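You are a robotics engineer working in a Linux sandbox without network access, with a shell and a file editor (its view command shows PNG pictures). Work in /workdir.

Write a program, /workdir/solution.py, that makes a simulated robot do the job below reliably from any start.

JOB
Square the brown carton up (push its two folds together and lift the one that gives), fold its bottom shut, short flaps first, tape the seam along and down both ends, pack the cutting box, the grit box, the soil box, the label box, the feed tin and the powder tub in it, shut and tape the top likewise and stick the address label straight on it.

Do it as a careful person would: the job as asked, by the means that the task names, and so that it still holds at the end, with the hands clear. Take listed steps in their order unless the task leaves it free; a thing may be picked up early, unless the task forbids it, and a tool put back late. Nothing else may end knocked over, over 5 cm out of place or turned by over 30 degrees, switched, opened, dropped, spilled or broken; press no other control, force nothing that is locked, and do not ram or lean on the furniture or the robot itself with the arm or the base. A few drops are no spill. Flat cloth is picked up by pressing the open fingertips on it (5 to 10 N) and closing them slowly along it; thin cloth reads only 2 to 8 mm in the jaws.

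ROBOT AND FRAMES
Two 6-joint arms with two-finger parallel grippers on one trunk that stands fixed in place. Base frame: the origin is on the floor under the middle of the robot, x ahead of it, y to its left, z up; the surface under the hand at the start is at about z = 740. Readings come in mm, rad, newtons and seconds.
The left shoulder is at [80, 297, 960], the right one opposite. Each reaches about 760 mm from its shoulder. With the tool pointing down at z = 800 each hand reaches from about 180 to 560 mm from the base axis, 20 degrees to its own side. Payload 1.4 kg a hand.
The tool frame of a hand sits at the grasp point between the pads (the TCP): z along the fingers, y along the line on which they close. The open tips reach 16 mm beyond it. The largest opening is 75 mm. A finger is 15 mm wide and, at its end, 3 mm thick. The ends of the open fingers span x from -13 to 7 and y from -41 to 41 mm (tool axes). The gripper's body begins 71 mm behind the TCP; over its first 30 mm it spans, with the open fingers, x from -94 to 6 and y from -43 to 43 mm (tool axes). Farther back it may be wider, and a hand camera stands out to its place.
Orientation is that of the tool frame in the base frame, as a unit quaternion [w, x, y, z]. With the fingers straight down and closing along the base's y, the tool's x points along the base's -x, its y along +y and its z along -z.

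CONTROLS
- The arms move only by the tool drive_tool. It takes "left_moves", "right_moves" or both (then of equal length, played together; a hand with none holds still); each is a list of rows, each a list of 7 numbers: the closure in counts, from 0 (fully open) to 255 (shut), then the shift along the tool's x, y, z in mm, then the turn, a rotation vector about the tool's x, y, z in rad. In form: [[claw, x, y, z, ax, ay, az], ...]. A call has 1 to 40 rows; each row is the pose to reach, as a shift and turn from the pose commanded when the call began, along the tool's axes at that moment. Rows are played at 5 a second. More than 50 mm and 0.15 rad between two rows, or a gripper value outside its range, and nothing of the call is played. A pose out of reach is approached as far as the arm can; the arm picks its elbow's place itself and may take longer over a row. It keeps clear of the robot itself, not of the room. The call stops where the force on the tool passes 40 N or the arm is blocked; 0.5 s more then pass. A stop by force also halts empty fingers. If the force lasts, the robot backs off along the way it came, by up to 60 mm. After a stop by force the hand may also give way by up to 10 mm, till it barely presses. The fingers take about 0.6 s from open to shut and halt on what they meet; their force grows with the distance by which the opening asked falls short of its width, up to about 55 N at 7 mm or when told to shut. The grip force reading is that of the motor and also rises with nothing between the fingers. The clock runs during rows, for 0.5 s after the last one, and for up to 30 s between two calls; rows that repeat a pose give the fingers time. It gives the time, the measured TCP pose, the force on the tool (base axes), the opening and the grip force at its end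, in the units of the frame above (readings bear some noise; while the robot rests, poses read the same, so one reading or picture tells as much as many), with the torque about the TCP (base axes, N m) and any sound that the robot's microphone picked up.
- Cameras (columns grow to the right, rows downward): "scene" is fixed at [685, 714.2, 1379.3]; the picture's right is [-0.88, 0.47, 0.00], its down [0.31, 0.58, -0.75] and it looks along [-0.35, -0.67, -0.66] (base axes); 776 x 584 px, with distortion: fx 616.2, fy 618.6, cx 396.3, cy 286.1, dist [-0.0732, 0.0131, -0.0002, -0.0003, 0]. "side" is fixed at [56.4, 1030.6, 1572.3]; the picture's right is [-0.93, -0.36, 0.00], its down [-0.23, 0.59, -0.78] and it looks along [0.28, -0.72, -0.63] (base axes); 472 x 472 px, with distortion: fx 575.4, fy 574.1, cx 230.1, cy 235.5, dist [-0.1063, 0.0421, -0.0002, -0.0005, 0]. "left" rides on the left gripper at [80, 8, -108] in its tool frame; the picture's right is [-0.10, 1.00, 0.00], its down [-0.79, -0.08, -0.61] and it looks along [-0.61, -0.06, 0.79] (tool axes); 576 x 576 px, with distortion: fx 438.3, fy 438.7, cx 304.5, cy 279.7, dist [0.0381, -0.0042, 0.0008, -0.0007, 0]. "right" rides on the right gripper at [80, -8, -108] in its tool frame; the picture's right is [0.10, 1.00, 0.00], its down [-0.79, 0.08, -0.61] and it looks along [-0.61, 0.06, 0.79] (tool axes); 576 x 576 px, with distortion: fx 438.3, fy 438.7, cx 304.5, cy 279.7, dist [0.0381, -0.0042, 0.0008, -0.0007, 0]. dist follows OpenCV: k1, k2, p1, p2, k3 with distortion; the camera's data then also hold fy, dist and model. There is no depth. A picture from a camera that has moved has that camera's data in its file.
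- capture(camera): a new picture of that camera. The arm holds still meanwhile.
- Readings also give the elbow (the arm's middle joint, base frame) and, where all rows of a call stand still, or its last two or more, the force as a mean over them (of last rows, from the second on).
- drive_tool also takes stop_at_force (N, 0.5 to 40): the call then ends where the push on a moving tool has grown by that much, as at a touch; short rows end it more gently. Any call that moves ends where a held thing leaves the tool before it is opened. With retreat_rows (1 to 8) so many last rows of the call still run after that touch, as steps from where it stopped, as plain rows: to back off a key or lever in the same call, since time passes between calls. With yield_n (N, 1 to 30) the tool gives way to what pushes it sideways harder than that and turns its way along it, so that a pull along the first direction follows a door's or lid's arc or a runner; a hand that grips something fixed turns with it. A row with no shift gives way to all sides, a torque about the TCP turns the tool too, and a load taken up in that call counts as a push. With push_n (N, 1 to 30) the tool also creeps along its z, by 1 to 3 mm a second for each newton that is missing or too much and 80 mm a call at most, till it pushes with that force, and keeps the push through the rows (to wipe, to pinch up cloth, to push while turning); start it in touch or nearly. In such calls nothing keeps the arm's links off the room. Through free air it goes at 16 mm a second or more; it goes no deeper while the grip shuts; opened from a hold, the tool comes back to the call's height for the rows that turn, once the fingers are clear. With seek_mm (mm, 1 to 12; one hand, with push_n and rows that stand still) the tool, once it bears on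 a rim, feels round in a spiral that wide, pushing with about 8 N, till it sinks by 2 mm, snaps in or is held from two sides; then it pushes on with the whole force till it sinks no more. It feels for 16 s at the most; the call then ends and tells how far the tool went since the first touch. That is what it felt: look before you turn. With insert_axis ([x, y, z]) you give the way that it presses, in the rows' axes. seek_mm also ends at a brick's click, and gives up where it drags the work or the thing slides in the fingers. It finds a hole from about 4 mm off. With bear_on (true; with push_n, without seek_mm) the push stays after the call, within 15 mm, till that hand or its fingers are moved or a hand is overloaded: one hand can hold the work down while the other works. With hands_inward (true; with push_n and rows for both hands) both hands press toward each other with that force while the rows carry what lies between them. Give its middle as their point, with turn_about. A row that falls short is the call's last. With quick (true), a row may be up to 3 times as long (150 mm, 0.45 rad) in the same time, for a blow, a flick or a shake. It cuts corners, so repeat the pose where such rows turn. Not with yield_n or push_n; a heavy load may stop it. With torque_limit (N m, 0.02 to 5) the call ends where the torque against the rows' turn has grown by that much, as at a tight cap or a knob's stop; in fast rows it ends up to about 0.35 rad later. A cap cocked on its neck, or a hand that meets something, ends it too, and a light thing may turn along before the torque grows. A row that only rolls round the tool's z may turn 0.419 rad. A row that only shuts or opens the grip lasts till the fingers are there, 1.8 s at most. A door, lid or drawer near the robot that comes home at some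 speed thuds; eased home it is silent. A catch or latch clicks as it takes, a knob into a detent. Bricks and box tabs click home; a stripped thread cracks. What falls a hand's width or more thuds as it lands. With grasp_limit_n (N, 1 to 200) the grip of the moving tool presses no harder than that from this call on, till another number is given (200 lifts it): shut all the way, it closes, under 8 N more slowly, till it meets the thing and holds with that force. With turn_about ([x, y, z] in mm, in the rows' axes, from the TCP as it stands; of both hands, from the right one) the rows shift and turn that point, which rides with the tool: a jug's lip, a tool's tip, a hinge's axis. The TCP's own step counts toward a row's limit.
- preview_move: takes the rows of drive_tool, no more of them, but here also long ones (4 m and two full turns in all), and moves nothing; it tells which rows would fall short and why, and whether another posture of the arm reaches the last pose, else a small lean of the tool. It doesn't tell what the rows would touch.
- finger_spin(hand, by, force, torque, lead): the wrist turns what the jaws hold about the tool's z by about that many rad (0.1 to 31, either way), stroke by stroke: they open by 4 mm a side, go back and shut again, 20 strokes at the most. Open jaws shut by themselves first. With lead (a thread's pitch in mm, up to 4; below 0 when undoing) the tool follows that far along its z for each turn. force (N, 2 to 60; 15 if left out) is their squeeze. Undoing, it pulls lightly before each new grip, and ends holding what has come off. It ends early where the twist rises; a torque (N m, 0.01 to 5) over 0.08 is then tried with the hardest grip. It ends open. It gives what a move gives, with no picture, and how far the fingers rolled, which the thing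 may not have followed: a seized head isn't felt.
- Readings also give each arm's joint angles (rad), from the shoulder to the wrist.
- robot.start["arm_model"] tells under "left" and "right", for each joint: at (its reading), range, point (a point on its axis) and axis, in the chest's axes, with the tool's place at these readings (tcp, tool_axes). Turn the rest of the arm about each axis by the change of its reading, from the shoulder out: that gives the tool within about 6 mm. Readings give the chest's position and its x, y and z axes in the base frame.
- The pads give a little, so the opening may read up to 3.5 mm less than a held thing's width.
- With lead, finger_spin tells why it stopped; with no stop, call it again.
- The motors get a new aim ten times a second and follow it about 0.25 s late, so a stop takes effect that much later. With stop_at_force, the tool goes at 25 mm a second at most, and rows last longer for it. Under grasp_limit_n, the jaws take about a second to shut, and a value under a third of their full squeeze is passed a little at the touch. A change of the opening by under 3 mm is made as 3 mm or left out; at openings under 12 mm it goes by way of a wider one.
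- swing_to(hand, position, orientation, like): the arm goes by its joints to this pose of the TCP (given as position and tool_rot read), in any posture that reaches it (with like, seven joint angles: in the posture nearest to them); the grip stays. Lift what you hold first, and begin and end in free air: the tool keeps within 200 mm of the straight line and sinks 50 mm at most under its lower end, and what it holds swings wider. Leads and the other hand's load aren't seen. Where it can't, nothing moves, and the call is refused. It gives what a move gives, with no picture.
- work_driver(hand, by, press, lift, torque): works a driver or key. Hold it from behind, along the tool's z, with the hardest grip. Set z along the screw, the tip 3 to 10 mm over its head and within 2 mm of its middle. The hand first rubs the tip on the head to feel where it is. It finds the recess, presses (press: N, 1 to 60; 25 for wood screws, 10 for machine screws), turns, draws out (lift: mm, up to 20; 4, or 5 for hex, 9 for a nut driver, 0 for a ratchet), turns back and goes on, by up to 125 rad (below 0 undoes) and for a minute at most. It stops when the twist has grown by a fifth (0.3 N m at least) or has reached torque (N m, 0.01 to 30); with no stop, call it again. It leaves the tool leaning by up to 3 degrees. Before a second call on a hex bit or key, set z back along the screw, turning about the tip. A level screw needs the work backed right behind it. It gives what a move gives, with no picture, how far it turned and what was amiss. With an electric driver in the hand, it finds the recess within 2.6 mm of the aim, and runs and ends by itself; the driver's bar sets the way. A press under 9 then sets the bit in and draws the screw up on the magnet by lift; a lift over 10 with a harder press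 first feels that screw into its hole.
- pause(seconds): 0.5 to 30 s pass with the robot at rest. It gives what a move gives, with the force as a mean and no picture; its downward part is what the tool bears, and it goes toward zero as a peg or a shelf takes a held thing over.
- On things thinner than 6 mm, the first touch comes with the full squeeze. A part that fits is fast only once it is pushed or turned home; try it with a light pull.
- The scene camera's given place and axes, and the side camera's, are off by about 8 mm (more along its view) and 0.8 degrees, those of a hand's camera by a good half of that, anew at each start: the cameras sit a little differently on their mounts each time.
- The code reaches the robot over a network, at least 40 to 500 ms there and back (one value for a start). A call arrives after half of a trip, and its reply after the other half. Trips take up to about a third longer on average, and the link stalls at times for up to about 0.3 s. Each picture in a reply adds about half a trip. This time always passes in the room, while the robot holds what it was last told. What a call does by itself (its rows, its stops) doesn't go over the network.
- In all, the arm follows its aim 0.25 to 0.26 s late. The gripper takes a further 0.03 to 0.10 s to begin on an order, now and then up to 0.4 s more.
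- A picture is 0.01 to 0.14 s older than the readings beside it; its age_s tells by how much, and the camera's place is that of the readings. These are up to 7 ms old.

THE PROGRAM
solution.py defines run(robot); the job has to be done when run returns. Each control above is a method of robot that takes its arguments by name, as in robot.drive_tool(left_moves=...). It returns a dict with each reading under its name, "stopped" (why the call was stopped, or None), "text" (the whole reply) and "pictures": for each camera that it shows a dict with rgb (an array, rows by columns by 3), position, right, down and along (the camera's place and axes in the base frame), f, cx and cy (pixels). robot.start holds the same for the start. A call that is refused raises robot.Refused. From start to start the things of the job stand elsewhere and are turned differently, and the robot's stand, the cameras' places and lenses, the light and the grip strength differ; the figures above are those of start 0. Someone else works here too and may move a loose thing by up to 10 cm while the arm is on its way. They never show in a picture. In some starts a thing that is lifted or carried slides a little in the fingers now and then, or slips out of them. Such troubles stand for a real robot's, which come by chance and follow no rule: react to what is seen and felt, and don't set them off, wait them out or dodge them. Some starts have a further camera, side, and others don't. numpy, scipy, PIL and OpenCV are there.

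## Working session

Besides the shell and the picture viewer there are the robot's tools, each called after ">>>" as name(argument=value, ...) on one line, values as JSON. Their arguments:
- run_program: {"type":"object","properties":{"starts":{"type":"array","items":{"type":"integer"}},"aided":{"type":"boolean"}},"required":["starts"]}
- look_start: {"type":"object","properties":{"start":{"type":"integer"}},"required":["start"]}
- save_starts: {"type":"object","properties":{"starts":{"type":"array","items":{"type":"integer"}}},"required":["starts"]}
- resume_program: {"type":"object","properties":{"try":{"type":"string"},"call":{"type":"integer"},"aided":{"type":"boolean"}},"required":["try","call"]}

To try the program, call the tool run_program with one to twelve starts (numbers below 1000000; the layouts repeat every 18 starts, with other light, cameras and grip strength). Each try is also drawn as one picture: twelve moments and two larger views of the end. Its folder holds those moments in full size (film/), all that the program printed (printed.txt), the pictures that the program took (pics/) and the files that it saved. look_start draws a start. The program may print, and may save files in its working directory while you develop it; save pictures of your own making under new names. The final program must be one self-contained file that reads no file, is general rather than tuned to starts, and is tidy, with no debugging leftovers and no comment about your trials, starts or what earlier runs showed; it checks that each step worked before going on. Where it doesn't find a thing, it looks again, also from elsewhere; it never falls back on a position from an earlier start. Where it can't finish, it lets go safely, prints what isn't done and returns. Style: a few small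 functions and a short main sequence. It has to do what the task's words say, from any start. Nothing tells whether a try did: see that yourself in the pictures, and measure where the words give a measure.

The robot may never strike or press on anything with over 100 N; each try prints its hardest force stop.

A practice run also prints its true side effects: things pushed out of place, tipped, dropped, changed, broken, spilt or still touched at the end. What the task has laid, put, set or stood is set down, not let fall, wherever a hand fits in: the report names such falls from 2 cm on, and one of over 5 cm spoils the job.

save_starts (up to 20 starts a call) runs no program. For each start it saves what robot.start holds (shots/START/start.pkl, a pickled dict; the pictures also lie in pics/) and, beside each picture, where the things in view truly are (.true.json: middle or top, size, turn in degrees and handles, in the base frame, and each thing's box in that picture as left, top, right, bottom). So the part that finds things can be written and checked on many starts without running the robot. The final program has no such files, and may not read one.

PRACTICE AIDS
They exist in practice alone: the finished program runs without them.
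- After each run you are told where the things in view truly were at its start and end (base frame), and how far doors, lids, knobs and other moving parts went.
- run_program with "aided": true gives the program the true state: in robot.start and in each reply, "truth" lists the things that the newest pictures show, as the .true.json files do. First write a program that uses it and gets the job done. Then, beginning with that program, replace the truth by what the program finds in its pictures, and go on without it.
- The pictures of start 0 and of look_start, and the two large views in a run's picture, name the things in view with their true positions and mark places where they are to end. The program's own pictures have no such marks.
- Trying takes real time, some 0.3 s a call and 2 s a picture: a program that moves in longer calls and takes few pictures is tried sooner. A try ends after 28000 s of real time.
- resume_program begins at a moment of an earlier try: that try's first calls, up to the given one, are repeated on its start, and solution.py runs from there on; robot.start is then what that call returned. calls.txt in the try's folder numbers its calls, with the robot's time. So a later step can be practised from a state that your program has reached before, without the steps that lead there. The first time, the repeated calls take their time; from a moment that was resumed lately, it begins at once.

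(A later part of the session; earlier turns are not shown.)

>>> run_program(starts=[17,18,19,22,7,13], aided=true)

```text
start 17: the program ran to its end; ended at 1602 s after 870 calls; force stops 0; side effects: pk carton front top is still touched; pk cutting was dropped, not set down; cutting box was let fall 30 cm into its place; picture: runs/143_start17/film.png
truly, at the start (base frame, mm): brown carton middle [415.0, 95.0, 742.0], turned -90.0 degrees; cutting box middle [236.0, 433.0, 760.0], turned -103.0 degrees; brown carton inside top [370.0, 96.0, 828.0], turned -90.0 degrees; grit box middle [309.0, 307.0, 759.0], turned -97.0 degrees; soil box middle [366.0, 438.0, 760.0], turned 56.0 degrees; label box middle [417.0, 323.0, 752.0], turned 128.0 degrees; feed tin middle [512.0, 347.0, 759.0], turned -120.0 degrees; powder tub middle [513.0, 461.0, 760.0], turned 161.0 degrees; address label middle [667.0, -128.0, 815.0], turned -83.0 degrees; brown carton front bottom flap middle [321.0, 96.0, 742.0], turned to 0.0 degrees (shut 90.0, open 0.0); brown carton back bottom flap middle [320.0, -74.0, 752.0], turned to 0.0 degrees (shut 90.0, open 0.0); brown carton left bottom flap middle [325.0, 131.0, 749.0], turned to 0.0 degrees (shut 90.0, open 0.0); brown carton back wall middle [414.0, -74.0, 752.0], turned to 178.0 degrees (shut 90.0, open 0.0); brown carton left wall middle [415.0, 131.0, 749.0], turned to 2.0 degrees (shut 90.0, open 0.0); brown carton front top flap middle [509.0, 95.0, 742.0], turned to 0.0 degrees (shut 90.0, open 0.0); brown carton back top flap middle [508.0, -75.0, 752.0], turned to 0.0 degrees (shut 90.0, open 0.0)
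truly, at the end (base frame, mm): brown carton middle [478.0, -18.0, 792.0], turned -35.0 degrees; cutting box middle [207.0, 115.0, 760.0], turned 137.0 degrees; brown carton inside top [428.0, -88.0, 748.0], turned -35.0 degrees; soil box middle [446.0, -164.0, 767.0], turned -35.0 degrees; label box middle [402.0, -77.0, 758.0], turned 144.0 degrees; powder tub middle [506.0, -133.0, 767.0], turned 99.0 degrees; address label middle [667.0, -128.0, 815.0], turned -83.0 degrees; brown carton left top flap middle [361.0, -43.0, 840.0], turned to 88.9 degrees (shut 90.0, open 0.0); brown carton left wall middle [326.0, -16.0, 792.0], turned to 92.1 degrees (shut 90.0, open 0.0); brown carton front top flap middle [455.0, -51.0, 856.0], turned to 73.2 degrees (shut 90.0, open 0.0); brown carton back top flap middle [393.0, -128.0, 869.0], turned to 52.9 degrees (shut 90.0, open 0.0); brown carton back wall middle [373.0, -156.0, 792.0], turned to 87.9 degrees (shut 90.0, open 0.0); brown carton right bottom flap middle [491.0, -131.0, 745.0], turned to 89.7 degrees (shut 90.0, open 0.0); brown carton right top flap middle [528.0, -159.0, 882.0], turned to -4.4 degrees (shut 90.0, open 0.0); brown carton right wall middle [525.0, -157.0, 792.0], turned to 92.1 degrees (shut 90.0, open 0.0); green tape gun middle [529.0, -434.0, 769.0], turned 141.0 degrees
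truly, parts that move: brown carton front bottom flap turns from 90 (shut) to 0 (open) degrees: 0 at the start, 0 to 90.4 on the way, 90 at the end; brown carton back bottom flap turns from 90 (shut) to 0 (open) degrees: 0 at the start, 0 to 90.4 on the way, 90 at the end; brown carton left bottom flap turns from 90 (shut) to 0 (open) degrees: 0 at the start, 0 to 157.4 on the way, 89.7 at the end; brown carton back wall turns from 90 (shut) to 0 (open) degrees: 178 at the start, 45 to 178 on the way, 87.9 at the end; brown carton left wall turns from 90 (shut) to 0 (open) degrees: 2 at the start, 2 to 135 on the way, 92.1 at the end; brown carton front top flap turns from 90 (shut) to 0 (open) degrees: 0 at the start, 0 to 91.2 on the way, 73.2 at the end; brown carton back top flap turns from 90 (shut) to 0 (open) degrees: 0 at the start, -0.1 to 90.5 on the way, 52.9 at the end; brown carton right bottom flap turns from 90 (shut) to 0 (open) degrees: -0 at the start, -0 to 152.6 on the way, 89.7 at the end

start 18: the program ran to its end; ended at 1337 s after 637 calls; force stops 0; side effects: none; picture: runs/143_start18/film.png
truly, at the start (base frame, mm): brown carton middle [429.0, 21.0, 742.0], turned -90.0 degrees; cutting box middle [272.0, 385.0, 760.0], turned 95.0 degrees; brown carton inside top [384.0, 21.0, 828.0], turned -90.0 degrees; grit box middle [316.0, 240.0, 759.0], turned 174.0 degrees; soil box middle [412.0, 363.0, 760.0], turned -18.0 degrees; label box middle [443.0, 209.0, 752.0], turned 26.0 degrees; feed tin middle [526.0, 367.0, 759.0], turned 14.0 degrees; powder tub middle [561.0, 184.0, 760.0], turned 93.0 degrees; address label middle [611.0, -191.0, 815.0], turned -98.0 degrees; brown carton front bottom flap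 middle [335.0, 22.0, 742.0], turned to 0.0 degrees (shut 90.0, open 0.0); brown carton left bottom flap middle [339.0, 57.0, 749.0], turned to 0.0 degrees (shut 90.0, open 0.0); brown carton back bottom flap middle [334.0, -148.0, 752.0], turned to 0.0 degrees (shut 90.0, open 0.0); brown carton right bottom flap middle [338.0, -183.0, 745.0], turned to -0.0 degrees (shut 90.0, open 0.0); brown carton left wall middle [429.0, 56.0, 749.0], turned to 2.0 degrees (shut 90.0, open 0.0); brown carton back wall middle [428.0, -149.0, 752.0], turned to 178.0 degrees (shut 90.0, open 0.0); brown carton right wall middle [428.0, -184.0, 745.0], turned to 2.0 degrees (shut 90.0, open 0.0)
truly, at the end (base frame, mm): brown carton middle [466.0, 82.0, 792.0], turned -81.0 degrees; address label middle [420.0, 76.0, 845.0], turned 9.0 degrees; brown carton left top flap middle [366.0, 149.0, 839.0], turned to 89.9 degrees (shut 90.0, open 0.0); brown carton left wall middle [361.0, 192.0, 792.0], turned to 92.1 degrees (shut 90.0, open 0.0); green tape gun middle [395.0, -446.0, 769.0], turned 20.0 degrees; brown carton back top flap middle [336.0, 68.0, 843.0], turned to 89.9 degrees (shut 90.0, open 0.0); brown carton front top flap middle [423.0, 75.0, 843.0], turned to 90.2 degrees (shut 90.0, open 0.0); brown carton back wall middle [294.0, 61.0, 792.0], turned to 87.9 degrees (shut 90.0, open 0.0); brown carton right wall middle [399.0, -49.0, 792.0], turned to 92.1 degrees (shut 90.0, open 0.0); brown carton back bottom flap middle [336.0, 68.0, 742.0], turned to 90.0 degrees (shut 90.0, open 0.0); brown carton right top flap middle [394.0, -6.0, 839.0], turned to 89.9 degrees (shut 90.0, open 0.0)
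truly, parts that move: brown carton front bottom flap turns from 90 (shut) to 0 (open) degrees: 0 at the start, -2.9 to 90.4 on the way, 90 at the end; brown carton left bottom flap turns from 90 (shut) to 0 (open) degrees: 0 at the start, 0 to 152.6 on the way, 89.7 at the end; brown carton back bottom flap turns from 90 (shut) to 0 (open) degrees: 0 at the start, -1.5 to 90.4 on the way, 90 at the end; brown carton right bottom flap turns from 90 (shut) to 0 (open) degrees: -0 at the start, -0 to 157 on the way, 89.7 at the end; brown carton left wall turns from 90 (shut) to 0 (open) degrees: 2 at the start, 2 to 104.3 on the way, 92.1 at the end; brown carton back wall turns from 90 (shut) to 0 (open) degrees: 178 at the start, 45 to 178 on the way, 87.9 at the end; brown carton right wall turns from 90 (shut) to 0 (open) degrees: 2 at the start, 2 to 92.1 on the way, 92.1 at the end; brown carton back top flap turns from 90 (shut) to 0 (open) degrees: 0 at the start, 0 to 90.3 on the way, 89.9 at the end

start 19: the program ran to its end; ended at 1265 s after 673 calls; force stops 0; side effects: none; picture: runs/143_start19/film.png
truly, at the start (base frame, mm): brown carton middle [340.0, 21.0, 742.0], turned -86.0 degrees; cutting box middle [280.0, 230.0, 760.0], turned -137.0 degrees; brown carton inside top [295.0, 18.0, 828.0], turned -86.0 degrees; grit box middle [399.0, 218.0, 759.0], turned 176.0 degrees; soil box middle [258.0, 367.0, 760.0], turned 91.0 degrees; label box middle [406.0, 402.0, 752.0], turned 10.0 degrees; feed tin middle [525.0, 59.0, 759.0], turned 119.0 degrees; powder tub middle [551.0, -21.0, 760.0], turned -118.0 degrees; address label middle [698.0, -201.0, 815.0], turned -100.0 degrees; brown carton back bottom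 flap middle [257.0, -155.0, 752.0], turned to 0.0 degrees (shut 90.0, open 0.0); brown carton front bottom flap middle [246.0, 15.0, 742.0], turned to 0.0 degrees (shut 90.0, open 0.0); brown carton left bottom flap middle [248.0, 50.0, 749.0], turned to 0.0 degrees (shut 90.0, open 0.0); brown carton back wall middle [350.0, -149.0, 752.0], turned to 178.0 degrees (shut 90.0, open 0.0); brown carton right bottom flap middle [263.0, -190.0, 745.0], turned to -0.0 degrees (shut 90.0, open 0.0); brown carton left wall middle [337.0, 56.0, 749.0], turned to 2.0 degrees (shut 90.0, open 0.0); brown carton right wall middle [353.0, -184.0, 745.0], turned to 2.0 degrees (shut 90.0, open 0.0)
truly, at the end (base frame, mm): brown carton middle [470.0, 13.0, 792.0], turned -85.0 degrees; address label middle [427.0, 12.0, 845.0], turned 5.0 degrees; brown carton left top flap middle [376.0, 87.0, 839.0], turned to 89.9 degrees (shut 90.0, open 0.0); brown carton left wall middle [374.0, 130.0, 792.0], turned to 91.9 degrees (shut 90.0, open 0.0); brown carton right top flap middle [392.0, -69.0, 839.0], turned to 89.9 degrees (shut 90.0, open 0.0); brown carton right wall middle [393.0, -113.0, 792.0], turned to 91.9 degrees (shut 90.0, open 0.0); brown carton back top flap middle [340.0, 8.0, 843.0], turned to 89.9 degrees (shut 90.0, open 0.0); green tape gun middle [509.0, -370.0, 769.0], turned 4.0 degrees; brown carton back wall middle [297.0, 5.0, 792.0], turned to 88.1 degrees (shut 90.0, open 0.0); brown carton front top flap middle [427.0, 10.0, 843.0], turned to 90.2 degrees (shut 90.0, open 0.0)
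truly, parts that move: brown carton back bottom flap turns from 90 (shut) to 0 (open) degrees: 0 at the start, -1.5 to 90.4 on the way, 90 at the end; brown carton front bottom flap turns from 90 (shut) to 0 (open) degrees: 0 at the start, -3.7 to 90.4 on the way, 90 at the end; brown carton left bottom flap turns from 90 (shut) to 0 (open) degrees: 0 at the start, 0 to 153.7 on the way, 89.7 at the end; brown carton back wall turns from 90 (shut) to 0 (open) degrees: 178 at the start, 45 to 178 on the way, 88.1 at the end; brown carton right bottom flap turns from 90 (shut) to 0 (open) degrees: -0 at the start, -0 to 156.9 on the way, 89.7 at the end; brown carton left wall turns from 90 (shut) to 0 (open) degrees: 2 at the start, 2 to 135 on the way, 91.9 at the end; brown carton right wall turns from 90 (shut) to 0 (open) degrees: 2 at the start, 2 to 93 on the way, 91.9 at the end; brown carton back top flap turns from 90 (shut) to 0 (open) degrees: 0 at the start, 0 to 90.3 on the way, 89.9 at the end

start 22: the program ran to its end; ended at 1094 s after 614 calls; force stops 0; side effects: none; picture: runs/143_start22/film.png
truly, at the start (base frame, mm): brown carton middle [427.0, -56.0, 742.0], turned -83.0 degrees; cutting box middle [509.0, 241.0, 760.0], turned 22.0 degrees; brown carton inside top [383.0, -62.0, 828.0], turned -83.0 degrees; grit box middle [430.0, 145.0, 759.0], turned 157.0 degrees; soil box middle [635.0, 305.0, 760.0], turned -121.0 degrees; label box middle [516.0, 332.0, 752.0], turned -4.0 degrees; feed tin middle [683.0, 80.0, 759.0], turned 33.0 degrees; powder tub middle [594.0, 162.0, 760.0], turned 90.0 degrees; address label middle [814.0, -263.0, 815.0], turned -83.0 degrees; brown carton front bottom flap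 middle [334.0, -68.0, 742.0], turned to 0.0 degrees (shut 90.0, open 0.0); brown carton left bottom flap middle [333.0, -33.0, 749.0], turned to 0.0 degrees (shut 90.0, open 0.0); brown carton back bottom flap middle [356.0, -237.0, 752.0], turned to 0.0 degrees (shut 90.0, open 0.0); brown carton left wall middle [422.0, -21.0, 749.0], turned to 2.0 degrees (shut 90.0, open 0.0); brown carton right bottom flap middle [364.0, -271.0, 745.0], turned to -0.0 degrees (shut 90.0, open 0.0); brown carton back wall middle [449.0, -225.0, 752.0], turned to 178.0 degrees (shut 90.0, open 0.0); brown carton right wall middle [454.0, -260.0, 745.0], turned to 2.0 degrees (shut 90.0, open 0.0)
truly, at the end (base frame, mm): brown carton middle [516.0, 32.0, 792.0], turned -83.0 degrees; address label middle [473.0, 29.0, 845.0], turned 6.0 degrees; brown carton left top flap middle [418.0, 102.0, 839.0], turned to 89.9 degrees (shut 90.0, open 0.0); brown carton left wall middle [414.0, 145.0, 792.0], turned to 91.9 degrees (shut 90.0, open 0.0); brown carton back top flap middle [385.0, 22.0, 843.0], turned to 90.0 degrees (shut 90.0, open 0.0); brown carton right top flap middle [440.0, -54.0, 839.0], turned to 90.0 degrees (shut 90.0, open 0.0); brown carton right wall middle [444.0, -97.0, 792.0], turned to 91.9 degrees (shut 90.0, open 0.0); brown carton back wall middle [343.0, 17.0, 792.0], turned to 88.1 degrees (shut 90.0, open 0.0); brown carton front top flap middle [473.0, 27.0, 843.0], turned to 90.2 degrees (shut 90.0, open 0.0)
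truly, parts that move: brown carton front bottom flap turns from 90 (shut) to 0 (open) degrees: 0 at the start, -3.9 to 90.4 on the way, 90 at the end; brown carton left bottom flap turns from 90 (shut) to 0 (open) degrees: 0 at the start, 0 to 158.6 on the way, 89.8 at the end; brown carton back bottom flap turns from 90 (shut) to 0 (open) degrees: 0 at the start, -2 to 90.4 on the way, 90 at the end; brown carton left wall turns from 90 (shut) to 0 (open) degrees: 2 at the start, 2 to 98.7 on the way, 91.9 at the end; brown carton right bottom flap turns from 90 (shut) to 0 (open) degrees: -0 at the start, -0 to 153.5 on the way, 89.8 at the end; brown carton back wall turns from 90 (shut) to 0 (open) degrees: 178 at the start, 45 to 178 on the way, 88.1 at the end; brown carton right wall turns from 90 (shut) to 0 (open) degrees: 2 at the start, 2 to 135 on the way, 91.9 at the end; brown carton left top flap turns from 90 (shut) to 0 (open) degrees: 0 at the start, -1.5 to 114 on the way, 89.9 at the end

start 7: the program ran to its end; ended at 980 s after 527 calls; force stops 0; side effects: pk gun is still touched; picture: runs/143_start7/film.png
truly, at the start (base frame, mm): brown carton middle [433.0, 44.0, 742.0], turned -104.0 degrees; cutting box middle [296.0, 263.0, 760.0], turned 123.0 degrees; brown carton inside top [390.0, 55.0, 828.0], turned -104.0 degrees; grit box middle [475.0, 398.0, 759.0], turned -86.0 degrees; soil box middle [392.0, 247.0, 760.0], turned 89.0 degrees; label box middle [250.0, 163.0, 752.0], turned 169.0 degrees; feed tin middle [603.0, 365.0, 759.0], turned 42.0 degrees; powder tub middle [500.0, 240.0, 760.0], turned -151.0 degrees; address label middle [625.0, -250.0, 815.0], turned -87.0 degrees; brown carton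 back bottom flap middle [302.0, -98.0, 752.0], turned to 0.0 degrees (shut 90.0, open 0.0); brown carton front bottom flap middle [342.0, 67.0, 742.0], turned to 0.0 degrees (shut 90.0, open 0.0); brown carton back wall middle [393.0, -121.0, 752.0], turned to 178.0 degrees (shut 90.0, open 0.0); brown carton left bottom flap middle [354.0, 100.0, 749.0], turned to 0.0 degrees (shut 90.0, open 0.0); brown carton left wall middle [442.0, 79.0, 749.0], turned to 2.0 degrees (shut 90.0, open 0.0); brown carton back top flap middle [484.0, -143.0, 752.0], turned to 0.0 degrees (shut 90.0, open 0.0); brown carton front top flap middle [525.0, 22.0, 742.0], turned to 0.0 degrees (shut 90.0, open 0.0)
truly, at the end (base frame, mm): brown carton middle [404.0, -162.0, 876.0], turned -24.0 degrees; cutting box middle [296.0, 263.0, 760.0], turned 123.0 degrees; brown carton inside top [439.0, -83.0, 921.0], turned -24.0 degrees; grit box middle [475.0, 398.0, 759.0], turned -86.0 degrees; soil box middle [392.0, 247.0, 760.0], turned 89.0 degrees; label box middle [250.0, 163.0, 752.0], turned 169.0 degrees; feed tin middle [603.0, 365.0, 759.0], turned 42.0 degrees; powder tub middle [500.0, 240.0, 760.0], turned -151.0 degrees; address label middle [625.0, -250.0, 815.0], turned -87.0 degrees; green tape gun middle [274.0, -8.0, 1153.0], turned -17.0 degrees; brown carton left bottom flap middle [365.0, -49.0, 921.0], turned to 92.3 degrees (shut 90.0, open 0.0); brown carton left wall middle [325.0, -33.0, 876.0], turned to 92.0 degrees (shut 90.0, open 0.0); brown carton back bottom flap middle [451.0, -40.0, 927.0], turned to 90.3 degrees (shut 90.0, open 0.0); brown carton front bottom flap middle [422.0, -123.0, 927.0], turned to 90.3 degrees (shut 90.0, open 0.0); brown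 carton back wall middle [468.0, -1.0, 876.0], turned to 88.0 degrees (shut 90.0, open 0.0); brown carton right bottom flap middle [508.0, -114.0, 922.0], turned to 91.0 degrees (shut 90.0, open 0.0)
truly, parts that move: brown carton back bottom flap turns from 90 (shut) to 0 (open) degrees: 0 at the start, -4.9 to 90.4 on the way, 90.3 at the end; brown carton front bottom flap turns from 90 (shut) to 0 (open) degrees: 0 at the start, -6.5 to 90.4 on the way, 90.3 at the end; brown carton back wall turns from 90 (shut) to 0 (open) degrees: 178 at the start, 45 to 178 on the way, 88 at the end; brown carton left bottom flap turns from 90 (shut) to 0 (open) degrees: 0 at the start, 0 to 155.3 on the way, 92.3 at the end; brown carton left wall turns from 90 (shut) to 0 (open) degrees: 2 at the start, 2 to 135 on the way, 92 at the end; brown carton back top flap turns from 90 (shut) to 0 (open) degrees: 0 at the start, -0.1 to 1.3 on the way, 0.6 at the end; brown carton front top flap turns from 90 (shut) to 0 (open) degrees: 0 at the start, -0.8 to 0.4 on the way, 0.2 at the end; brown carton right bottom flap turns from 90 (shut) to 0 (open) degrees: -0 at the start, -0 to 153.2 on the way, 91 at the end

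start 13: the program ran to its end; ended at 779 s after 259 calls; force stops 0; side effects: pk carton front bottom is still touched; picture: runs/143_start13/film.png
truly, at the start (base frame, mm): brown carton middle [525.0, -135.0, 742.0], turned -90.0 degrees; cutting box middle [449.0, 236.0, 760.0], turned 109.0 degrees; brown carton inside top [480.0, -135.0, 828.0], turned -90.0 degrees; grit box middle [453.0, 90.0, 759.0], turned 177.0 degrees; soil box middle [636.0, 256.0, 760.0], turned 85.0 degrees; label box middle [370.0, 52.0, 752.0], turned -86.0 degrees; feed tin middle [598.0, 145.0, 759.0], turned -66.0 degrees; powder tub middle [729.0, 236.0, 760.0], turned 57.0 degrees; address label middle [750.0, -360.0, 815.0], turned -90.0 degrees; brown carton left bottom flap middle [435.0, -100.0, 749.0], turned to 0.0 degrees (shut 90.0, open 0.0); brown carton front bottom flap middle [431.0, -135.0, 742.0], turned to 0.0 degrees (shut 90.0, open 0.0); brown carton back bottom flap middle [431.0, -305.0, 752.0], turned to 0.0 degrees (shut 90.0, open 0.0); brown carton left wall middle [525.0, -100.0, 749.0], turned to 2.0 degrees (shut 90.0, open 0.0); brown carton right bottom flap middle [435.0, -340.0, 745.0], turned to -0.0 degrees (shut 90.0, open 0.0); brown carton back wall middle [525.0, -305.0, 752.0], turned to 178.0 degrees (shut 90.0, open 0.0); brown carton right wall middle [525.0, -340.0, 745.0], turned to 2.0 degrees (shut 90.0, open 0.0)
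truly, at the end (base frame, mm): brown carton middle [321.0, 30.0, 865.0], turned 26.0 degrees; cutting box middle [450.0, 237.0, 760.0], turned 109.0 degrees; brown carton inside top [313.0, 86.0, 785.0], turned 26.0 degrees; soil box middle [636.0, 256.0, 760.0], turned 85.0 degrees; label box middle [367.0, 160.0, 752.0], turned -89.0 degrees; feed tin middle [598.0, 145.0, 759.0], turned -66.0 degrees; powder tub middle [729.0, 236.0, 760.0], turned 57.0 degrees; address label middle [750.0, -360.0, 815.0], turned -90.0 degrees; brown carton front bottom flap middle [278.0, 113.0, 877.0], turned to -2.9 degrees (shut 90.0, open 0.0); brown carton right bottom flap middle [451.0, 199.0, 857.0], turned to 0.9 degrees (shut 90.0, open 0.0); brown carton right wall middle [492.0, 119.0, 848.0], turned to 41.4 degrees (shut 90.0, open 0.0); brown carton left bottom flap middle [240.0, 97.0, 808.0], turned to 5.9 degrees (shut 90.0, open 0.0); brown carton front top flap middle [363.0, -53.0, 855.0], turned to -0.0 degrees (shut 90.0, open 0.0); brown carton left wall middle [278.0, 17.0, 795.0], turned to 41.4 degrees (shut 90.0, open 0.0); brown carton back bottom flap middle [408.0, 190.0, 780.0], turned to -10.7 degrees (shut 90.0, open 0.0); brown carton right top flap middle [532.0, 40.0, 839.0], turned to -0.6 degrees (shut 90.0, open 0.0)
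truly, parts that move: brown carton left bottom flap turns from 90 (shut) to 0 (open) degrees: 0 at the start, 0 to 23.6 on the way, 5.9 at the end; brown carton front bottom flap turns from 90 (shut) to 0 (open) degrees: 0 at the start, -12.9 to 1.7 on the way, -2.9 at the end; brown carton back bottom flap turns from 90 (shut) to 0 (open) degrees: 0 at the start, -27.4 to 1.7 on the way, -10.7 at the end; brown carton left wall turns from 90 (shut) to 0 (open) degrees: 2 at the start, 2 to 101.2 on the way, 41.4 at the end; brown carton right bottom flap turns from 90 (shut) to 0 (open) degrees: -0 at the start, -0 to 6.9 on the way, 0.9 at the end; brown carton back wall turns from 90 (shut) to 0 (open) degrees: 178 at the start, 45 to 178 on the way, 138.7 at the end; brown carton right wall turns from 90 (shut) to 0 (open) degrees: 2 at the start, 2 to 135 on the way, 41.4 at the end; brown carton right top flap turns from 90 (shut) to 0 (open) degrees: -0 at the start, -0.9 to -0 on the way, -0.6 at the end
```

```bash
cd /workdir; python3 dev/show.py | cut -c1-1300
```

```text
c61 at 409 10 h90 k2 | guess 21 -125 0 r0 | seen 0 0 0 r0 k0 q90/26 
=== 17-677 ['scene', 'side'] 2 near 200 |0@62 |1@80  |2@126 |3@150 |4@171 <229 thud> <229 stopped in row 37 (right hand): the held thing left the tool>
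Trouble: something slipped out of the right hand <232 the right forearm leant on something, up to 19 N> <232 stopped in row 16 (right hand): the arm was blocked> [tape gu 236 e-34 -20 -68 q7/3] [tape gu 240 e-25 -22 -56 q8/6] <241 the right forearm leant on something, up to 34 N> <241 stopped in row 8 (right hand): the arm was blocked> [tape gu 245 e-52 -13 80 q7/9]
Trouble: the tape gun is not seen [T] |5@256 <277 l-body> <280 l-body> <283 l-body> c294 at 475 -10 h104 k92 f[90 90 91 90 1 1 6 1] | guess -73 -50 -36 r95 | seen 2 1 0 r0 k0 q78/4 <313 l-body> <316 l-body> <319 l-body> c334 at 372 -90 h141 k92 f[90 90 91 90 1 1 6 1] | guess 30 30 -36 r90 | seen 1 0 0 r0 k-0 q76/4 tip:29
Trouble: the carton does not come upright |6@360 powdl>:15 router:77 router:27 feedl>:14 feedl:26 [feed ti 451 e-1 -13 0 q26/1] feedl:26 [feel 35 36 36 38 34 34 32 35 30] <487 left hand the arm can't take that pose from this posture> [soil bo 498 e-24 -4 -89 q24/1] cuttl:10 [cutting 528 e9 38 0 q18/1 21 21] gritl>:10 <559 thud> router:57 router:65 label:13 |7@645 tip:11 tip:11 c666 at 343 -6 h137 k92 f[90 90 90 90 1 0 78 0] | guess 47 -45 0 r2 | seen 1 -1 0 r0 k-0 f[66 1 -6 0] q73/4 |8@667 <688 r-arm> <691 l-arm> <693 r-arm> router:227 <696 r-arm> router:23 [tape gu 705 e-43 -22 -81 q11/1] <706 the right forearm leant on something, up to 14 N> <706 stopped in row 9 (right hand): the arm was blocked> <708 the right forearm leant on something, up to 31 N> <708 stopped in row 3 (right hand): the arm was blocked> <710 the right forearm leant on something, up to 10 N> <710 stopped in row 2 (right hand): the arm was blocked> <712 the right forearm leant on something, up to 36 N> <712 hardest press of base, trunk or arm so far: 33 N> <712 stopped in row 3 (right hand): the arm was blocked> <714 the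 right forearm leant on something, up to 26 N> <714 hardest press of base, trunk or arm so far: 33 N> <714 stopped in row 4 (right hand): the arm was blocked> <716 the right forearm leant on s
Trouble: the right arm does not get where it should routel:18 <723 hardest press of base, trunk or arm so far: 44 N> <724 hardest press of base, trunk or arm so far: 44 N> <725 hardest press of base, trunk or arm so far: 44 N> <727 hardest press of base, trunk or arm so far: 44 N> <731 hardest press of base, trunk or arm so far: 44 N> <732 hardest press of base, trunk or arm so far: 44 N> <733 hardest press of base, trunk or arm so far: 44 N> <734 hardest press of base, trunk or arm so far: 44 N> <735 hardest press of base, trunk or arm so far: 44 N> <736 hardest press of base, trunk or arm so far: 44 N> <737 hardest press of base, trunk or arm so far: 44 N> <738 hardest press of base, trunk or arm so far: 44 N> <739 hardest press of base, trunk or arm so far: 44 N> <740 hardest press of base, trunk or arm so far: 44 N> <741 hardest press of base, trunk or arm so far: 44 N> <742 hardest press of base, trunk or arm so far: 44 N> <743 hardest press of base, trunk or arm so far: 44 N> c746 at 371 -45 h137 k92 f[90 90 90 90 -2 53 95 91] | guess -26 28 0 r1 | seen 0 0 0 r0 k-0 f[92 37 -5 -1] q68/3 <747 hardest press of base, trunk or arm so far: 44 N> [tape gu 748 e-31 -24 -61 q14/1] <749 the right forearm leant on something, up to 16 N> <749 hardest press of base, trunk or arm so far
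Trouble: the right arm does not get where it should <773 hardest press of base, trunk or arm so far: 47 N> <775 hardest press of base, trunk or arm so far: 47 N> <776 hardest press of base, trunk or arm so far: 47 N> <777 hardest press of base, trunk or arm so far: 47 N> <779 hardest press of base, trunk or arm so far: 47 N> <783 hardest press of base, trunk or arm so far: 47 N> <784 hardest press of base, trunk or arm so far: 47 N> <785 hardest press of base, trunk or arm so far: 47 N> <786 hardest press of base, trunk or arm so far: 47 N> <787 hardest press of base, trunk or arm so far: 47 N> <788 hardest press of base, trunk or arm so far: 47 N> <789 hardest press of base, trunk or arm so far: 47 N> <790 hardest press of base, trunk or arm so far: 47 N> <791 hardest press of base, trunk or arm so far: 47 N> <792 hardest press of base, trunk or arm so far: 47 N> <793 hardest press of base, trunk or arm so far: 47 N> <794 hardest press of base, trunk or arm so far: 47 N> <795 hardest press of base, trunk or arm so far: 47 N> <796 hardest press of base, trunk or arm so far: 47 N> <800 hardest press of base, trunk or arm so far: 47 N> [tape gu 801 e-5 -13 -18 q29/1] <802 the right forearm leant on something, up to 14 N> <802 hardest press of base, trunk or arm so far: 47 N> <802 s
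Trouble: the right arm does not get where it should <823 the right forearm leant on something, up to 6 N> <823 hardest press of base, trunk or arm so far: 48 N> <824 hardest press of base, trunk or arm so far: 48 N> <825 hardest press of base, trunk or arm so far: 48 N> <827 hardest press of base, trunk or arm so far: 48 N> <831 hardest press of base, trunk or arm so far: 48 N> <832 hardest press of base, trunk or arm so far: 48 N> <833 hardest press of base, trunk or arm so far: 48 N> <834 hardest press of base, trunk or arm so far: 48 N> <835 hardest press of base, trunk or arm so far: 48 N> <836 hardest press of base, trunk or arm so far: 48 N> <837 hardest press of base, trunk or arm so far: 48 N> <838 hardest press of base, trunk or arm so far: 48 N> <839 hardest press of base, trunk or arm so far: 48 N> <840 hardest press of base, trunk or arm so far: 48 N> <841 hardest press of base, trunk or arm so far: 48 N> <842 hardest press of base, trunk or arm so far: 48 N> <843 hardest press of base, trunk or arm so far: 48 N> <847 hardest press of base, trunk or arm so far: 48 N> [tape gu 848 e-50 -19 90 q9/1] <849 the right forearm leant on something, up to 13 N> <849 hardest press of base, trunk or arm so far: 48 N> <849 stopped in row 9 (right hand): the arm was blocked> <850 h
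Trouble: the right arm does not get where it should
FAILED 870 Failed('"seal" failed four times') end @870 sim 1602
=== 04-6170 ['scene', 'side'] 1 near 312 |0@56 [tape gu 58 e7 2 1 q36/1] |1@89 |2@123 |3@146 tip:10 |4@168  <212 the left forearm leant on something, up to 8 N> <213 the left forearm leant on something, up to 4 N> [T] |5@237  c254 at 371 -83 h143 k92 f[91 90 93 90 0 0 0 0] | guess 41 23 0 r5 | seen 2 0 0 r0 k0 q74/4 |6@273 [astray left -6 3 -16 3] cuttl:11 [feel 35 38 35 35 38 39 37 35 36] gritl:12 |7@428 |8@450 [gun 4 -1 -7 0 69] [T] |9@531 [tape gu 549 e6 4 1 q36/1] |10@564 [label 6 2 1 13 q53] [label -1 -2 -1 q73]
DONE  end @614 sim 1094
=== 00-7086 ['scene', 'side'] 1 near 230 |0@56 |1@74 |2@119 |3@142 tip:11 tip:11 |4@163 [T] |5@236 |6@274  [astray right 4 3 16 2] cuttl:14 gritl:13 gritl:13 |7@447 <448 l-body> |8@469 tip:10 router:15 [T] |9@551 |10@586 [label 1 3 0 14 q47] [label -3 2 0 q71]
DONE  end @637 sim 1337
=== 01-1839 ['scene', 'side'] 3 near 219 |0@56 |1@95 |2@141 |3@163 |4@185 [T] |5@254 |6@291 soill:10 cuttl:12 <424 stopped in row 3 (left hand): the held thing left the tool>
Trouble: something slipped out of the left hand cuttl:14 gritl:10 |7@485 |8@506 [T] |9@584 |10@618 [label 6 0 0 11 q59] [label 0 -2 0 q74]
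DONE  end @673 sim 1264
=== 13-6671 ['scene', 'side'] 3 near 344 |0@56 [tape gu 58 e6 3 1 q32/1] |1@101 |2@144 |3@167  c187 at 388 39 h15 k41 f[1 -14 6 -3 0 0 1 0] | guess 30 -92 19 r93 | seen -68 -50 19 r97 k46 f[99 26 91 5] q11/4 c187 at 388 39 h15 k41 f[1 -14 6 -3 0 0 1 0] | guess 30 -92 19 r93 | seen -26 -7 19 r93 k39 f[97 21 91 12] q14/4 c193 at 379 67 h26 k41 f[1 -14 6 -3 -1 0 1 0] | guess 39 -120 54 r96 | seen -37 -21 54 r88 k43 f[84 -3 81 -9] q13/8 c193 at 379 67 h26 k41 f[1 -14 6 -3 -1 0 1 0] | guess 39 -120 54 r96 | seen -17 -36 54 r85 k39 f[94 6 110 14] q15/8 c199 at 378 67 h26 k41 f[1 -10 6 -3 -1 0 1 0] | guess 39 -120 54 r96 | seen -19 -27 54 r87 k32 f[92 11 101 13] q11/12 c199 at 378 67 h26 k41 f[1 -10 6 -3 -1 0 1 0] | guess 39 -120 54 r96 | seen -26 -55 54 r84 k47 f[95 25 89 12] q13/12
Trouble: the carton is not seen c207 at 378 66 h26 k41 f[1 -10 6 -3 -1 0 1 0] | guess 39 -119 55 r96 | seen -31 -18 55 r87 k41 f[78 97 91 100] q23/4 c207 at 378 66 h26 k41 f[1 -10 6 -3 -1 0 1 0] | guess 39 -119 55 r96 | seen -20 -26 55 r85 k38 f[85 99 76 90] q21/4 c213 at 378 66 h26 k41 f[1 -10 6 -3 -1 0 1 0] | guess 39 -119 54 r96 | seen -32 -15 54 r87 k41 f[79 97 89 101] q23/8 c213 at 378 66 h26 k41 f[1 -10 6 -3 -1 0 1 0] | guess 39 -119 54 r96 | seen -32 -14 54 r87 k40 f[80 96 86 101] q23/8 c219 at 378 66 h26 k41 f[1 -10 6 -3 -1 0 1 0] | guess 39 -119 54 r96 | seen -31 -12 54 r87 k40 f[82 101 86 100] q21/12 c219 at 378 66 h26 k41 f[1 -10 6 -3 -1 0 1 0] | guess 39 -119 54 r96 | seen -32 -12 54 r87 k39 f[83 98 86 101] q22/12
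Trouble: the carton is not seen c227 at 378 66 h26 k41 f[1 -10 6 -3 -1 0 1 0] | guess 39 -119 55 r96 | seen -31 -14 55 r87 k39 f[82 96 90 102] q24/4 c227 at 378 66 h26 k41 f[1 -10 6 -3 -1 0 1 0] | guess 39 -119 55 r96 | seen -31 -14 55 r87 k39 f[82 96 91 101] q24/4 c233 at 378 66 h26 k41 f[1 -10 6 -3 -1 0 1 0] | guess 39 -119 55 r96 | seen -31 -12 55 r87 k39 f[83 99 86 103] q23/8 c233 at 378 66 h26 k41 f[1 -10 6 -3 -1 0 1 0] | guess 39 -119 55 r96 | seen -32 -16 55 r87 k40 f[79 97 88 101] q23/8 c239 at 378 65 h26 k41 f[1 -10 6 -3 -1 0 1 0] | guess 40 -118 55 r96 | seen -31 -12 55 r87 k40 f[83 99 87 101] q22/12 c239 at 378 65 h26 k41 f[1 -10 6 -3 -1 0 1 0] | guess 40 -118 55 r96 | seen -32 -13 55 r87 k39 f[82 97 84 98] q22/12
Trouble: the carton is not seen c247 at 378 65 h26 k41 f[1 -11 6 -3 -1 0 0 0] | guess 40 -118 55 r96 | seen -31 -18 55 r88 k42 f[78 96 88 100] q24/4 c247 at 378 65 h26 k41 f[1 -11 6 -3 -1 0 0 0] | guess 40 -118 55 r96 | seen -33 -20 55 r87 k43 f[77 60 99 6] q22/4 c253 at 378 65 h26 k41 f[1 -11 6 -3 -1 0 0 0] | guess 40 -118 55 r96 | seen -32 -14 55 r87 k40 f[81 98 88 101] q23/8 c253 at 378 65 h26 k41 f[1 -11 6 -3 -1 0 0 0] | guess 40 -118 55 r96 | seen -32 -13 55 r87 k39 f[81 96 84 105] q23/8 c259 at 378 65 h26 k41 f[1 -11 6 -3 -1 0 0 0] | guess 40 -118 55 r96 | seen -32 -13 55 r87 k39 f[82 99 85 104] q22/12 c259 at 378 65 h26 k41 f[1 -11 6 -3 -1 0 0 0] | guess 40 -118 55 r96 | seen -32 -13 55 r87 k39 f[83 101 85 102] q22/12
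Trouble: the carton is not seen
FAILED 259 Failed('"fold in" failed four times') end @259 sim 777
=== 07-7001 ['scene', 'side'] 2 near 208 |0@56 |1@75 |2@121 |3@145 |4@166 [tape 99 99 99 99 99 99 00 99] [tape 99 99 99 99 99 99 00 99] [tape 99 99 99 99 99 99 00 99] [tape 99 99 99 99 99 99 00 99]
Trouble: the seam is not taped  c279 at 468 -80 h150 k92 f[91 90 93 90 0 0 0 0] | guess -46 7 0 r7 | seen 1 -4 0 r0 k1 f[-1 0 -3 0] q48/3 [astray right -3 1 14 1] <299 stopped in row 3 (left hand): the arm was blocked (hand on something outside)>
Trouble: the tape gun is held up router:43 routel:36 [tape 99 99 99 99 99 99 00 99] [tape 99 99 99 99 99 99 00 99] [tape 99 99 99 99 99 99 00 99] [tape 99 99 99 99 99 99 00 99] <346 stopped in row 22 (left hand): the arm was blocked (hand on something outside)> <347 right hand joint 4 at its end (1 is at the shoulder)> [gun 0 -3 -7 0 66] <368 stopped in row 10 (left hand): the arm was blocked (hand on something outside)> [wall 55]
Trouble: the carton is not where it was seen routel:103 c389 at 417 -68 h152 k92 f[91 90 92 90 0 0 0 0] | guess 51 -25 0 r3 | seen 1 -1 0 r0 k-0 f[-8 -9 -16 -8] q74/4 [tape 99 99 99 99 99 99 00 00] [tape 99 99 99 99 99 99 00 99] [tape 99 99 99 99 99 99 00 99] [tape 99 99 99 99 99 99 00 99] [wall -46 64 rip] [strip broke ] [strip broke ] [wall -45 64 rip] [strip broke ]
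Trouble: the tape keeps breaking
FAILED 527 Failed('"seal" failed four times') end @527 sim 980
```

View /workdir/runs/143_start7/film.png

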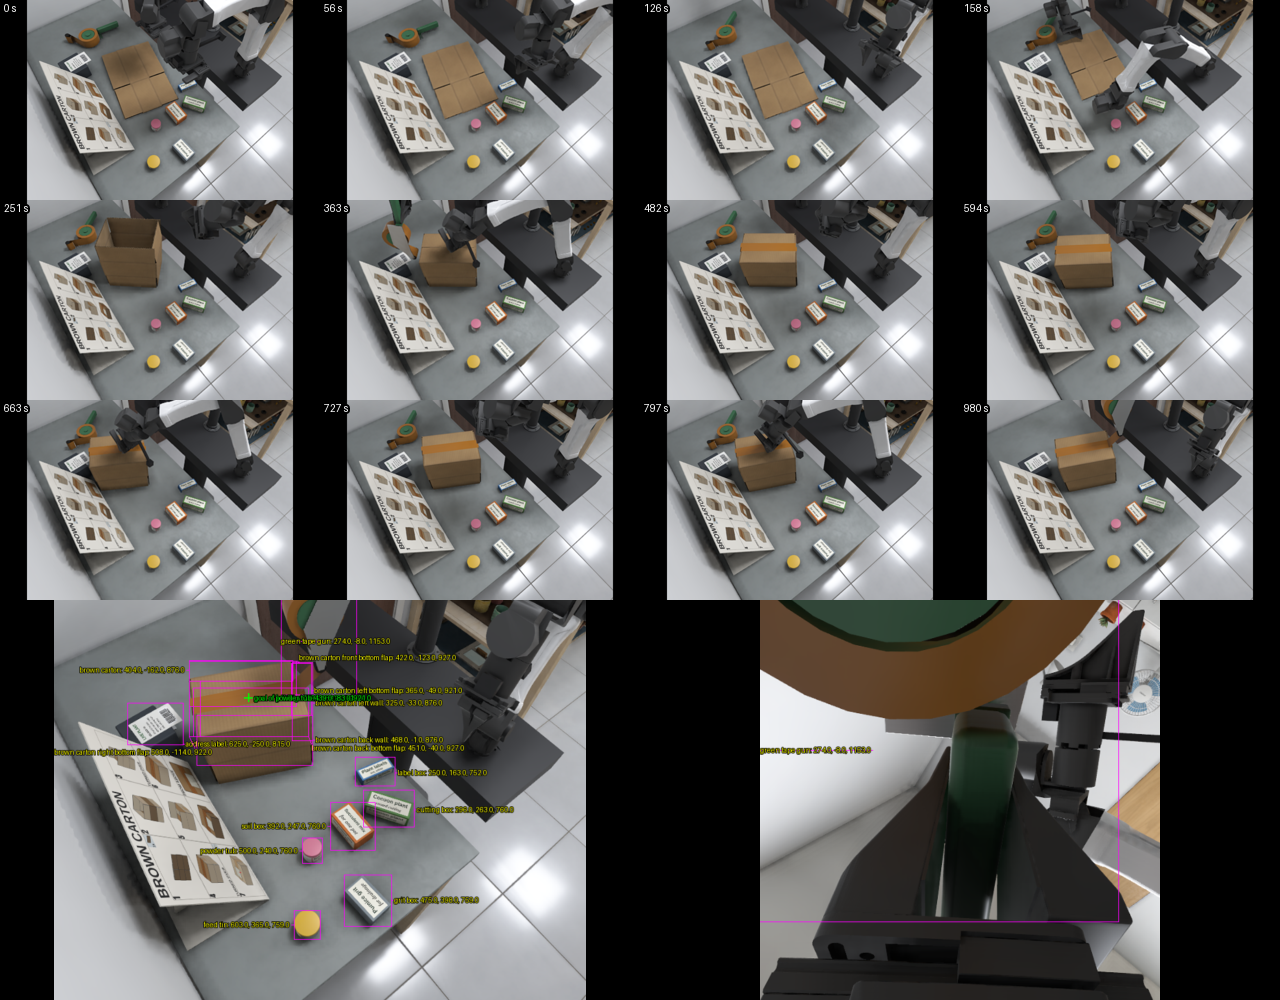

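```bash
cd /workdir; cat src/i_tape.py; mkdir -p /tmp/logs143; cp dev/log* /tmp/logs143/
```

```text
# ---------------------------------------------------------------- the tape gun
# Its frame lies in its middle: x from the handle toward the roller, y toward the roll and the blade, z along the roller.

ROLLER, ROLLER_AT, HANDLE = 12., A([141.5, -50.5, 0]), 23.
GUN_WEIGHT, GUN_BALANCE = 4.7, A([26.5, -2.5, 0])
GUN_BALLS = A([(141.5, -50.5, z, 13) for z in (-17, 17)] + [(39.5 + 28 * cos(a), 7.5 + 28 * sin(a), 0, 33) for a in range(0, 360, 60)]
              + [(106.5, -38.5, 0, 28)] + [(x, -17.5, 0, 18) for x in (-88, -114, -140)])
TAPING_GRIP = pose((-45.5, -17.5, -2), turn(Y, -10) @ axes(-Z, X))
SHIFTING_GRIPS = pose((-63.5, -17.5, -2), turn(Y, np.arange(0, -50, -8)) @ DOWN)


def sight_gun(rig, T, spread):
    """The gun's frame as the hand's camera sees its roll, given how far it may have slid and turned in the jaws from T."""
    arm, shot = rig.right, rig.shoot('right')

    def slid(n):
        return pose(n[..., :3], turn(Y, n[..., 3])) @ T
    numbers, quality = fit([shot], lambda n: roll_outlines(arm.T @ slid(n), 24), np.zeros(4), spread, (1, 1, 1.5, 2.5), (5, 3, 2, 1.3, 1))
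    note('gun', numbers, 100 * quality)  # DEV
    if quality < .2:
        raise Failed('the tape gun does not sit in the hand as it should')
    return slid(numbers)


def take_gun(rig, scene, grip):
    arm = rig.right
    if not any(grasp(rig, scene, arm, GUN, grip, HANDLE, 200) for _ in range(4)):
        raise Failed('the tape gun cannot be taken')
    if grip is TAPING_GRIP:
        arm.sighted = sight_gun(rig, inv(arm.hold), (5, 5, 5, 0))
    arm.load = list(np.c_[apply(inv(grip), GUN_BALLS[:, :3]), GUN_BALLS[:, 3]])
    arm.weight, arm.centre = GUN_WEIGHT, apply(inv(grip), GUN_BALANCE)
    scene.home = scene.things[GUN].T if scene.home is None else scene.home
    rig.move({arm: moved(arm.aim, 25 * Z)}, speed=60)


def check_gun(rig):
    """Allows for a gun that has slid in the jaws since it was last sighted."""
    arm, before = rig.right, rig.right.sighted
    arm.sighted = sight_gun(rig, before, (10, 0, 0, 20))
    arm.hold = arm.hold @ before @ inv(arm.sighted)
    arm.point = apply(inv(arm.hold), ROLLER_AT)


def leave_gun(rig, scene, place):
    arm, at = rig.right, place @ rig.right.hold
    arm.point = np.zeros(3)
    rig.travel(arm, moved(at, 25 * Z), scene.boxes(GUN), speed=130)
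    rig.move({arm: moved(at, 3 * Z)}, speed=60)
    arm.weight, arm.load = 0, []
    rig.move({arm: moved(at, -Z)}, speed=30, rest=2)
    let_go(rig, arm, 60)
    rig.move({arm: moved(at, -60 * at[:3, 2])})
    scene.things[GUN].T = place


def handy_place(rig, scene, zone):
    """A place outside the zone where the gun lies so that the hand can take it for taping."""
    gun, room = scene.things[GUN], scene.room(GUN)
    places = flat_pose(A(list(itertools.product(range(300, 561, 20), range(-580, -379, 20), range(10, 81, 5))), float), gun.T[2, 3])
    free = (clearance(apply(places[:, None], GUN_BALLS[:, :3]), room + zone, table=False) - GUN_BALLS[:, 3]).min(1)
    cost = (np.maximum(0, 20 - free) / 6) ** 2 + norm(pos(places) - pos(gun.T)) / 60 + apart(ori(places), ori(gun.T)) / 50
    cost += (np.maximum(0, 45 - scene.on_table(apply(places, pos(TAPING_GRIP)))) / 8) ** 2
    for grip in (TAPING_GRIP, SHIFTING_GRIPS[2]):
        cost += rig.strain(rig.right, places @ grip, room, width=60, partner=False, point=np.zeros(3))
    note('cost', 'handy', cost.min())  # DEV
    return places[cost.argmin()]


def shift_gun(rig, scene, place):
    for _ in range(3):
        poses = moved(A([scene.things[GUN].T, place])[:, None] @ SHIFTING_GRIPS, A([0, 55])[:, None, None, None] * Z)
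        costs = reach_costs(rig, rig.right, poses, scene.boxes(GUN), 60).max((0, 1)) + np.arange(len(SHIFTING_GRIPS)) / 3
        note('cost', 'gun', costs.min(), costs.argmin())  # DEV
        take_gun(rig, scene, SHIFTING_GRIPS[costs.argmin()])
        leave_gun(rig, scene, place)
        now = see_thing(rig, scene, GUN).T
        if norm(pos(now) - pos(place)) < 20 and apart(ori(now), ori(place)) < 10:
            return
    raise Failed('the tape gun does not come to its place')


END = LENGTH / 2 + CARD + ROLLER


def roller_path(rig, carton, *plan):
    """Hand poses for rows of the roller's place along the seam, its height over the top and the gun's slope."""
    way, (run, rise, slope) = seam_of(carton), A(plan, float).T[..., None]
    places = pos(carton.T) + run * way + (TOP + ROLLER + rise) * Z
    return pose(places, axes(np.cross(Z, way), -cos(slope) * way - sin(slope) * Z)) @ pose(-ROLLER_AT) @ rig.right.hold


def roll(rig, carton, *plan, along=0, down=0):
    """Takes the roller along a plan with a push along the seam or down, which the left hand braces."""
    left, right, way = *rig.arms, seam_of(carton)
    brace = left.force[2] * (Z + along / 27 * way)
    for T in roller_path(rig, carton, *plan):
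        if rig.move({right: T, left: left.aim}, {right: along * way - down * Z, left: brace}, speed=45) not in (None, SHORT, CROWDED):
            raise Failed('the tape gun is held up')


def start_tape(rig, carton):
    """Presses the tape's end on the right wall and draws it up over the edge; gives the carton where the wall was felt."""
    way = seam_of(carton)
    for push in (5, 6.5, 8):
        roll(rig, carton, (-END - 20, -57, 84))
        rig.settle(rig.right, within=2, tries=2)
        rig.heard.clear()
        roll(rig, carton, (-END - 2, -57, 84))
        roll(rig, carton, (-END, -57, 84), along=push)
        gap = rig.right.ahead @ way
        note('wall', gap)  # DEV
        if abs(gap) > 22:
            raise Failed('the carton is not where it was seen')
        felt = carton.but(T=moved(carton.T, .7 * gap * way))
        roll(rig, felt, (-END, -30, 84), along=push)
        if 'rip' in rig.heard:
            roll(rig, felt, (-END, -14, 84), along=push)
            roll(rig, felt, (-END - 3, -6, 82), (-END - 1, 7, 80), (-END + 25, 5, 78))
            return felt
        note('no rip')  # DEV
        roll(rig, carton, (-END - 12, -30, 84))
    raise Failed('the tape does not catch')


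def hand_over(rig, carton, room, slope):
    """Moves the left hand from the seam to the far flap, out of the gun's way."""
    left, way, boxes = rig.left, seam_of(carton), room + carton.panels()
    passing = roller_path(rig, carton, (30, 0, slope + 10), (80, 0, slope), (END, 4, slope), (END + 12, -57, slope))
    stages = [(pos(carton.T) + TOP * Z + 45 * way + 52 * np.cross(way, Z), -15 * Z, boxes, pointing(-Z, 35))] * 5
    aside = fingertip_path(rig, left, stages, 1000, [rig.right.aim, *passing])[0]
    rig.move({left: [left.aim, moved(left.aim, 20 * Z)]}, {left: 0 * Z})
    left.width = 0
    rig.travel(left, moved(aside, 20 * Z), boxes)
    rig.move({left: [aside, aside]}, {left: [0 * Z, HOLDING]}, speed=60)


def lay_strip(rig, carton, room):
    """Rolls tape up the right end, along the seam and down the left end. Tells whether it went in one piece."""
    left, right = rig.arms

    def easiest_of(*rows, partner):
        costs = rig.strain(right, roller_path(rig, carton, *rows), room, -6 * Z, partner=partner) + np.arange(len(rows)) / 2
        note('cost', 'roll', costs.min(), rows[costs.argmin()])  # DEV
        return rows[costs.argmin()]
    carton = start_tape(rig, carton)
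    slope = easiest_of(*[(END, -57, s) for s in (36, 42, 48)], partner=False)[2]
    roll(rig, carton, (-END + 25, 0, 78), easiest_of((-40, 0, 65), (-40, 0, 72), (-45, 0, 78), (-60, 0, 78), (-75, 0, 78), partner=left.aim), down=6)
    hand_over(rig, carton, room, slope)
    roll(rig, carton, (30, 0, slope + 10), (80, 0, slope), (END - 18, 0, slope), down=6)
    roll(rig, carton, (END - 16, 4, slope), (END + 6, 5, slope), (END + 6, -26, slope))
    roll(rig, carton, (END, -26, slope), (END, -64, slope), along=-5)
    note('wall', right.ahead @ seam_of(carton), right.ahead[2], ' '.join(rig.heard))  # DEV
    whole = 'snap' not in rig.heard
    roll(rig, carton, (END + 14, -64, slope))
    rig.move({left: [left.aim, moved(left.aim, 30 * Z + 60 * np.cross(seam_of(carton), Z))]}, {left: 0 * Z})
    roll(rig, carton, (END + 25, -40, 60), (END + 25, 60, 65))
    return whole and 'snap' in rig.heard


def tape_seam(rig, scene, carton):
    """Tapes the seam while the left hand, which bears on it, holds the carton; lays another strip if one breaks."""
    left, right = rig.arms
    hold, width, room = left.aim, left.width, scene.room(GUN)
    for _ in range(3):
        rig.travel(right, roller_path(rig, carton, (-END - 20, -57, 84))[0], room + carton.panels(), rest=1)
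        check_gun(rig)
        if not left.force.any():
            left.width = width
            rig.travel(left, moved(hold, 25 * Z), room + carton.panels())
            rig.move({left: [hold, hold]}, {left: [0 * Z, HOLDING]}, speed=60)
        whole = lay_strip(rig, carton, room)
        park(rig, left, scene.boxes(GUN))
        if whole:
            return
        note('strip broke')  # DEV
    raise Failed('the tape keeps breaking')


def taped(shots, carton):
    """Whether tape is seen on both sides of the seam, all along it and down both ends."""
    way = seam_of(carton)
    spots = [(run * way + TOP * Z, Z) for run in range(-105, 106, 42)] + [(side * (END - ROLLER) * way + (TOP - 25) * Z, side * way) for side in (-1, 1)]
    best = np.zeros((len(spots), 2))
    for i, (spot, out) in enumerate(spots):
        points = pos(carton.T) + spot + np.outer((-8, 8), np.cross(way, Z))
        for shot in shots:
            if angle(pos(shot.T) - points[0], out) < 75:
                best[i] = np.maximum(best[i], ndimage.map_coordinates(colour_map(shot, 'tape'), shot.project(points).T[::-1], order=1))
    note('tape', best, carton, shots)  # DEV
    return best.min() > .4


def fold_in(rig, scene):
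    """Folds the short flaps of the upper end."""
    bring(rig, scene, 20)
    see_carton(rig, scene, [fold_short_flaps(rig, scene.carton, scene.room(), 122 if scene.packed else 150)], flaps=20)


def tape_is_seen(rig, scene):
    """Whether the pictures just taken, and more from other sides, show the seam taped."""
    carton = scene.carton
    right_end = pos(carton.T) - LENGTH / 2 * seam_of(carton)
    shots = scene.shots + [look(rig, rig.right, right_end, 300, scene.boxes(), 120)]
    with contextlib.suppress(Failed):
        return seek(rig, scene, 'tape', pos(carton.T), lambda shots: taped(shots, carton), shots)


def seal(rig, scene):
    """Folds the long flaps of the upper end and tapes them."""
    longs = upper_flaps(scene.carton)[1]
    if scene.carton.flaps[longs].min() > 80 and tape_is_seen(rig, scene):
        return
    bridged = bool(scene.packed) and scene.carton.flaps[longs].max() < 25
    shut = fold_long_flaps(rig, scene.carton, scene.room(), bridged, 65 if scene.packed else 15)
    carton = see_carton(rig, scene, [shut] + [shut.folded({k: 10}) for k in longs], [rig.right], shift=40)
    if carton.flaps[longs].min() < 80:
        raise Failed('a long flap is not down')
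    scene.carton = sprung = carton.folded(dict.fromkeys(longs, 48))
    take_gun(rig, scene, TAPING_GRIP)
    tape_seam(rig, scene, carton)
    leave_gun(rig, scene, scene.things[GUN].T)
    if see_carton(rig, scene, [carton, sprung]).flaps[longs].min() < 80 or not tape_is_seen(rig, scene):
        raise Failed('the seam is not taped')
```

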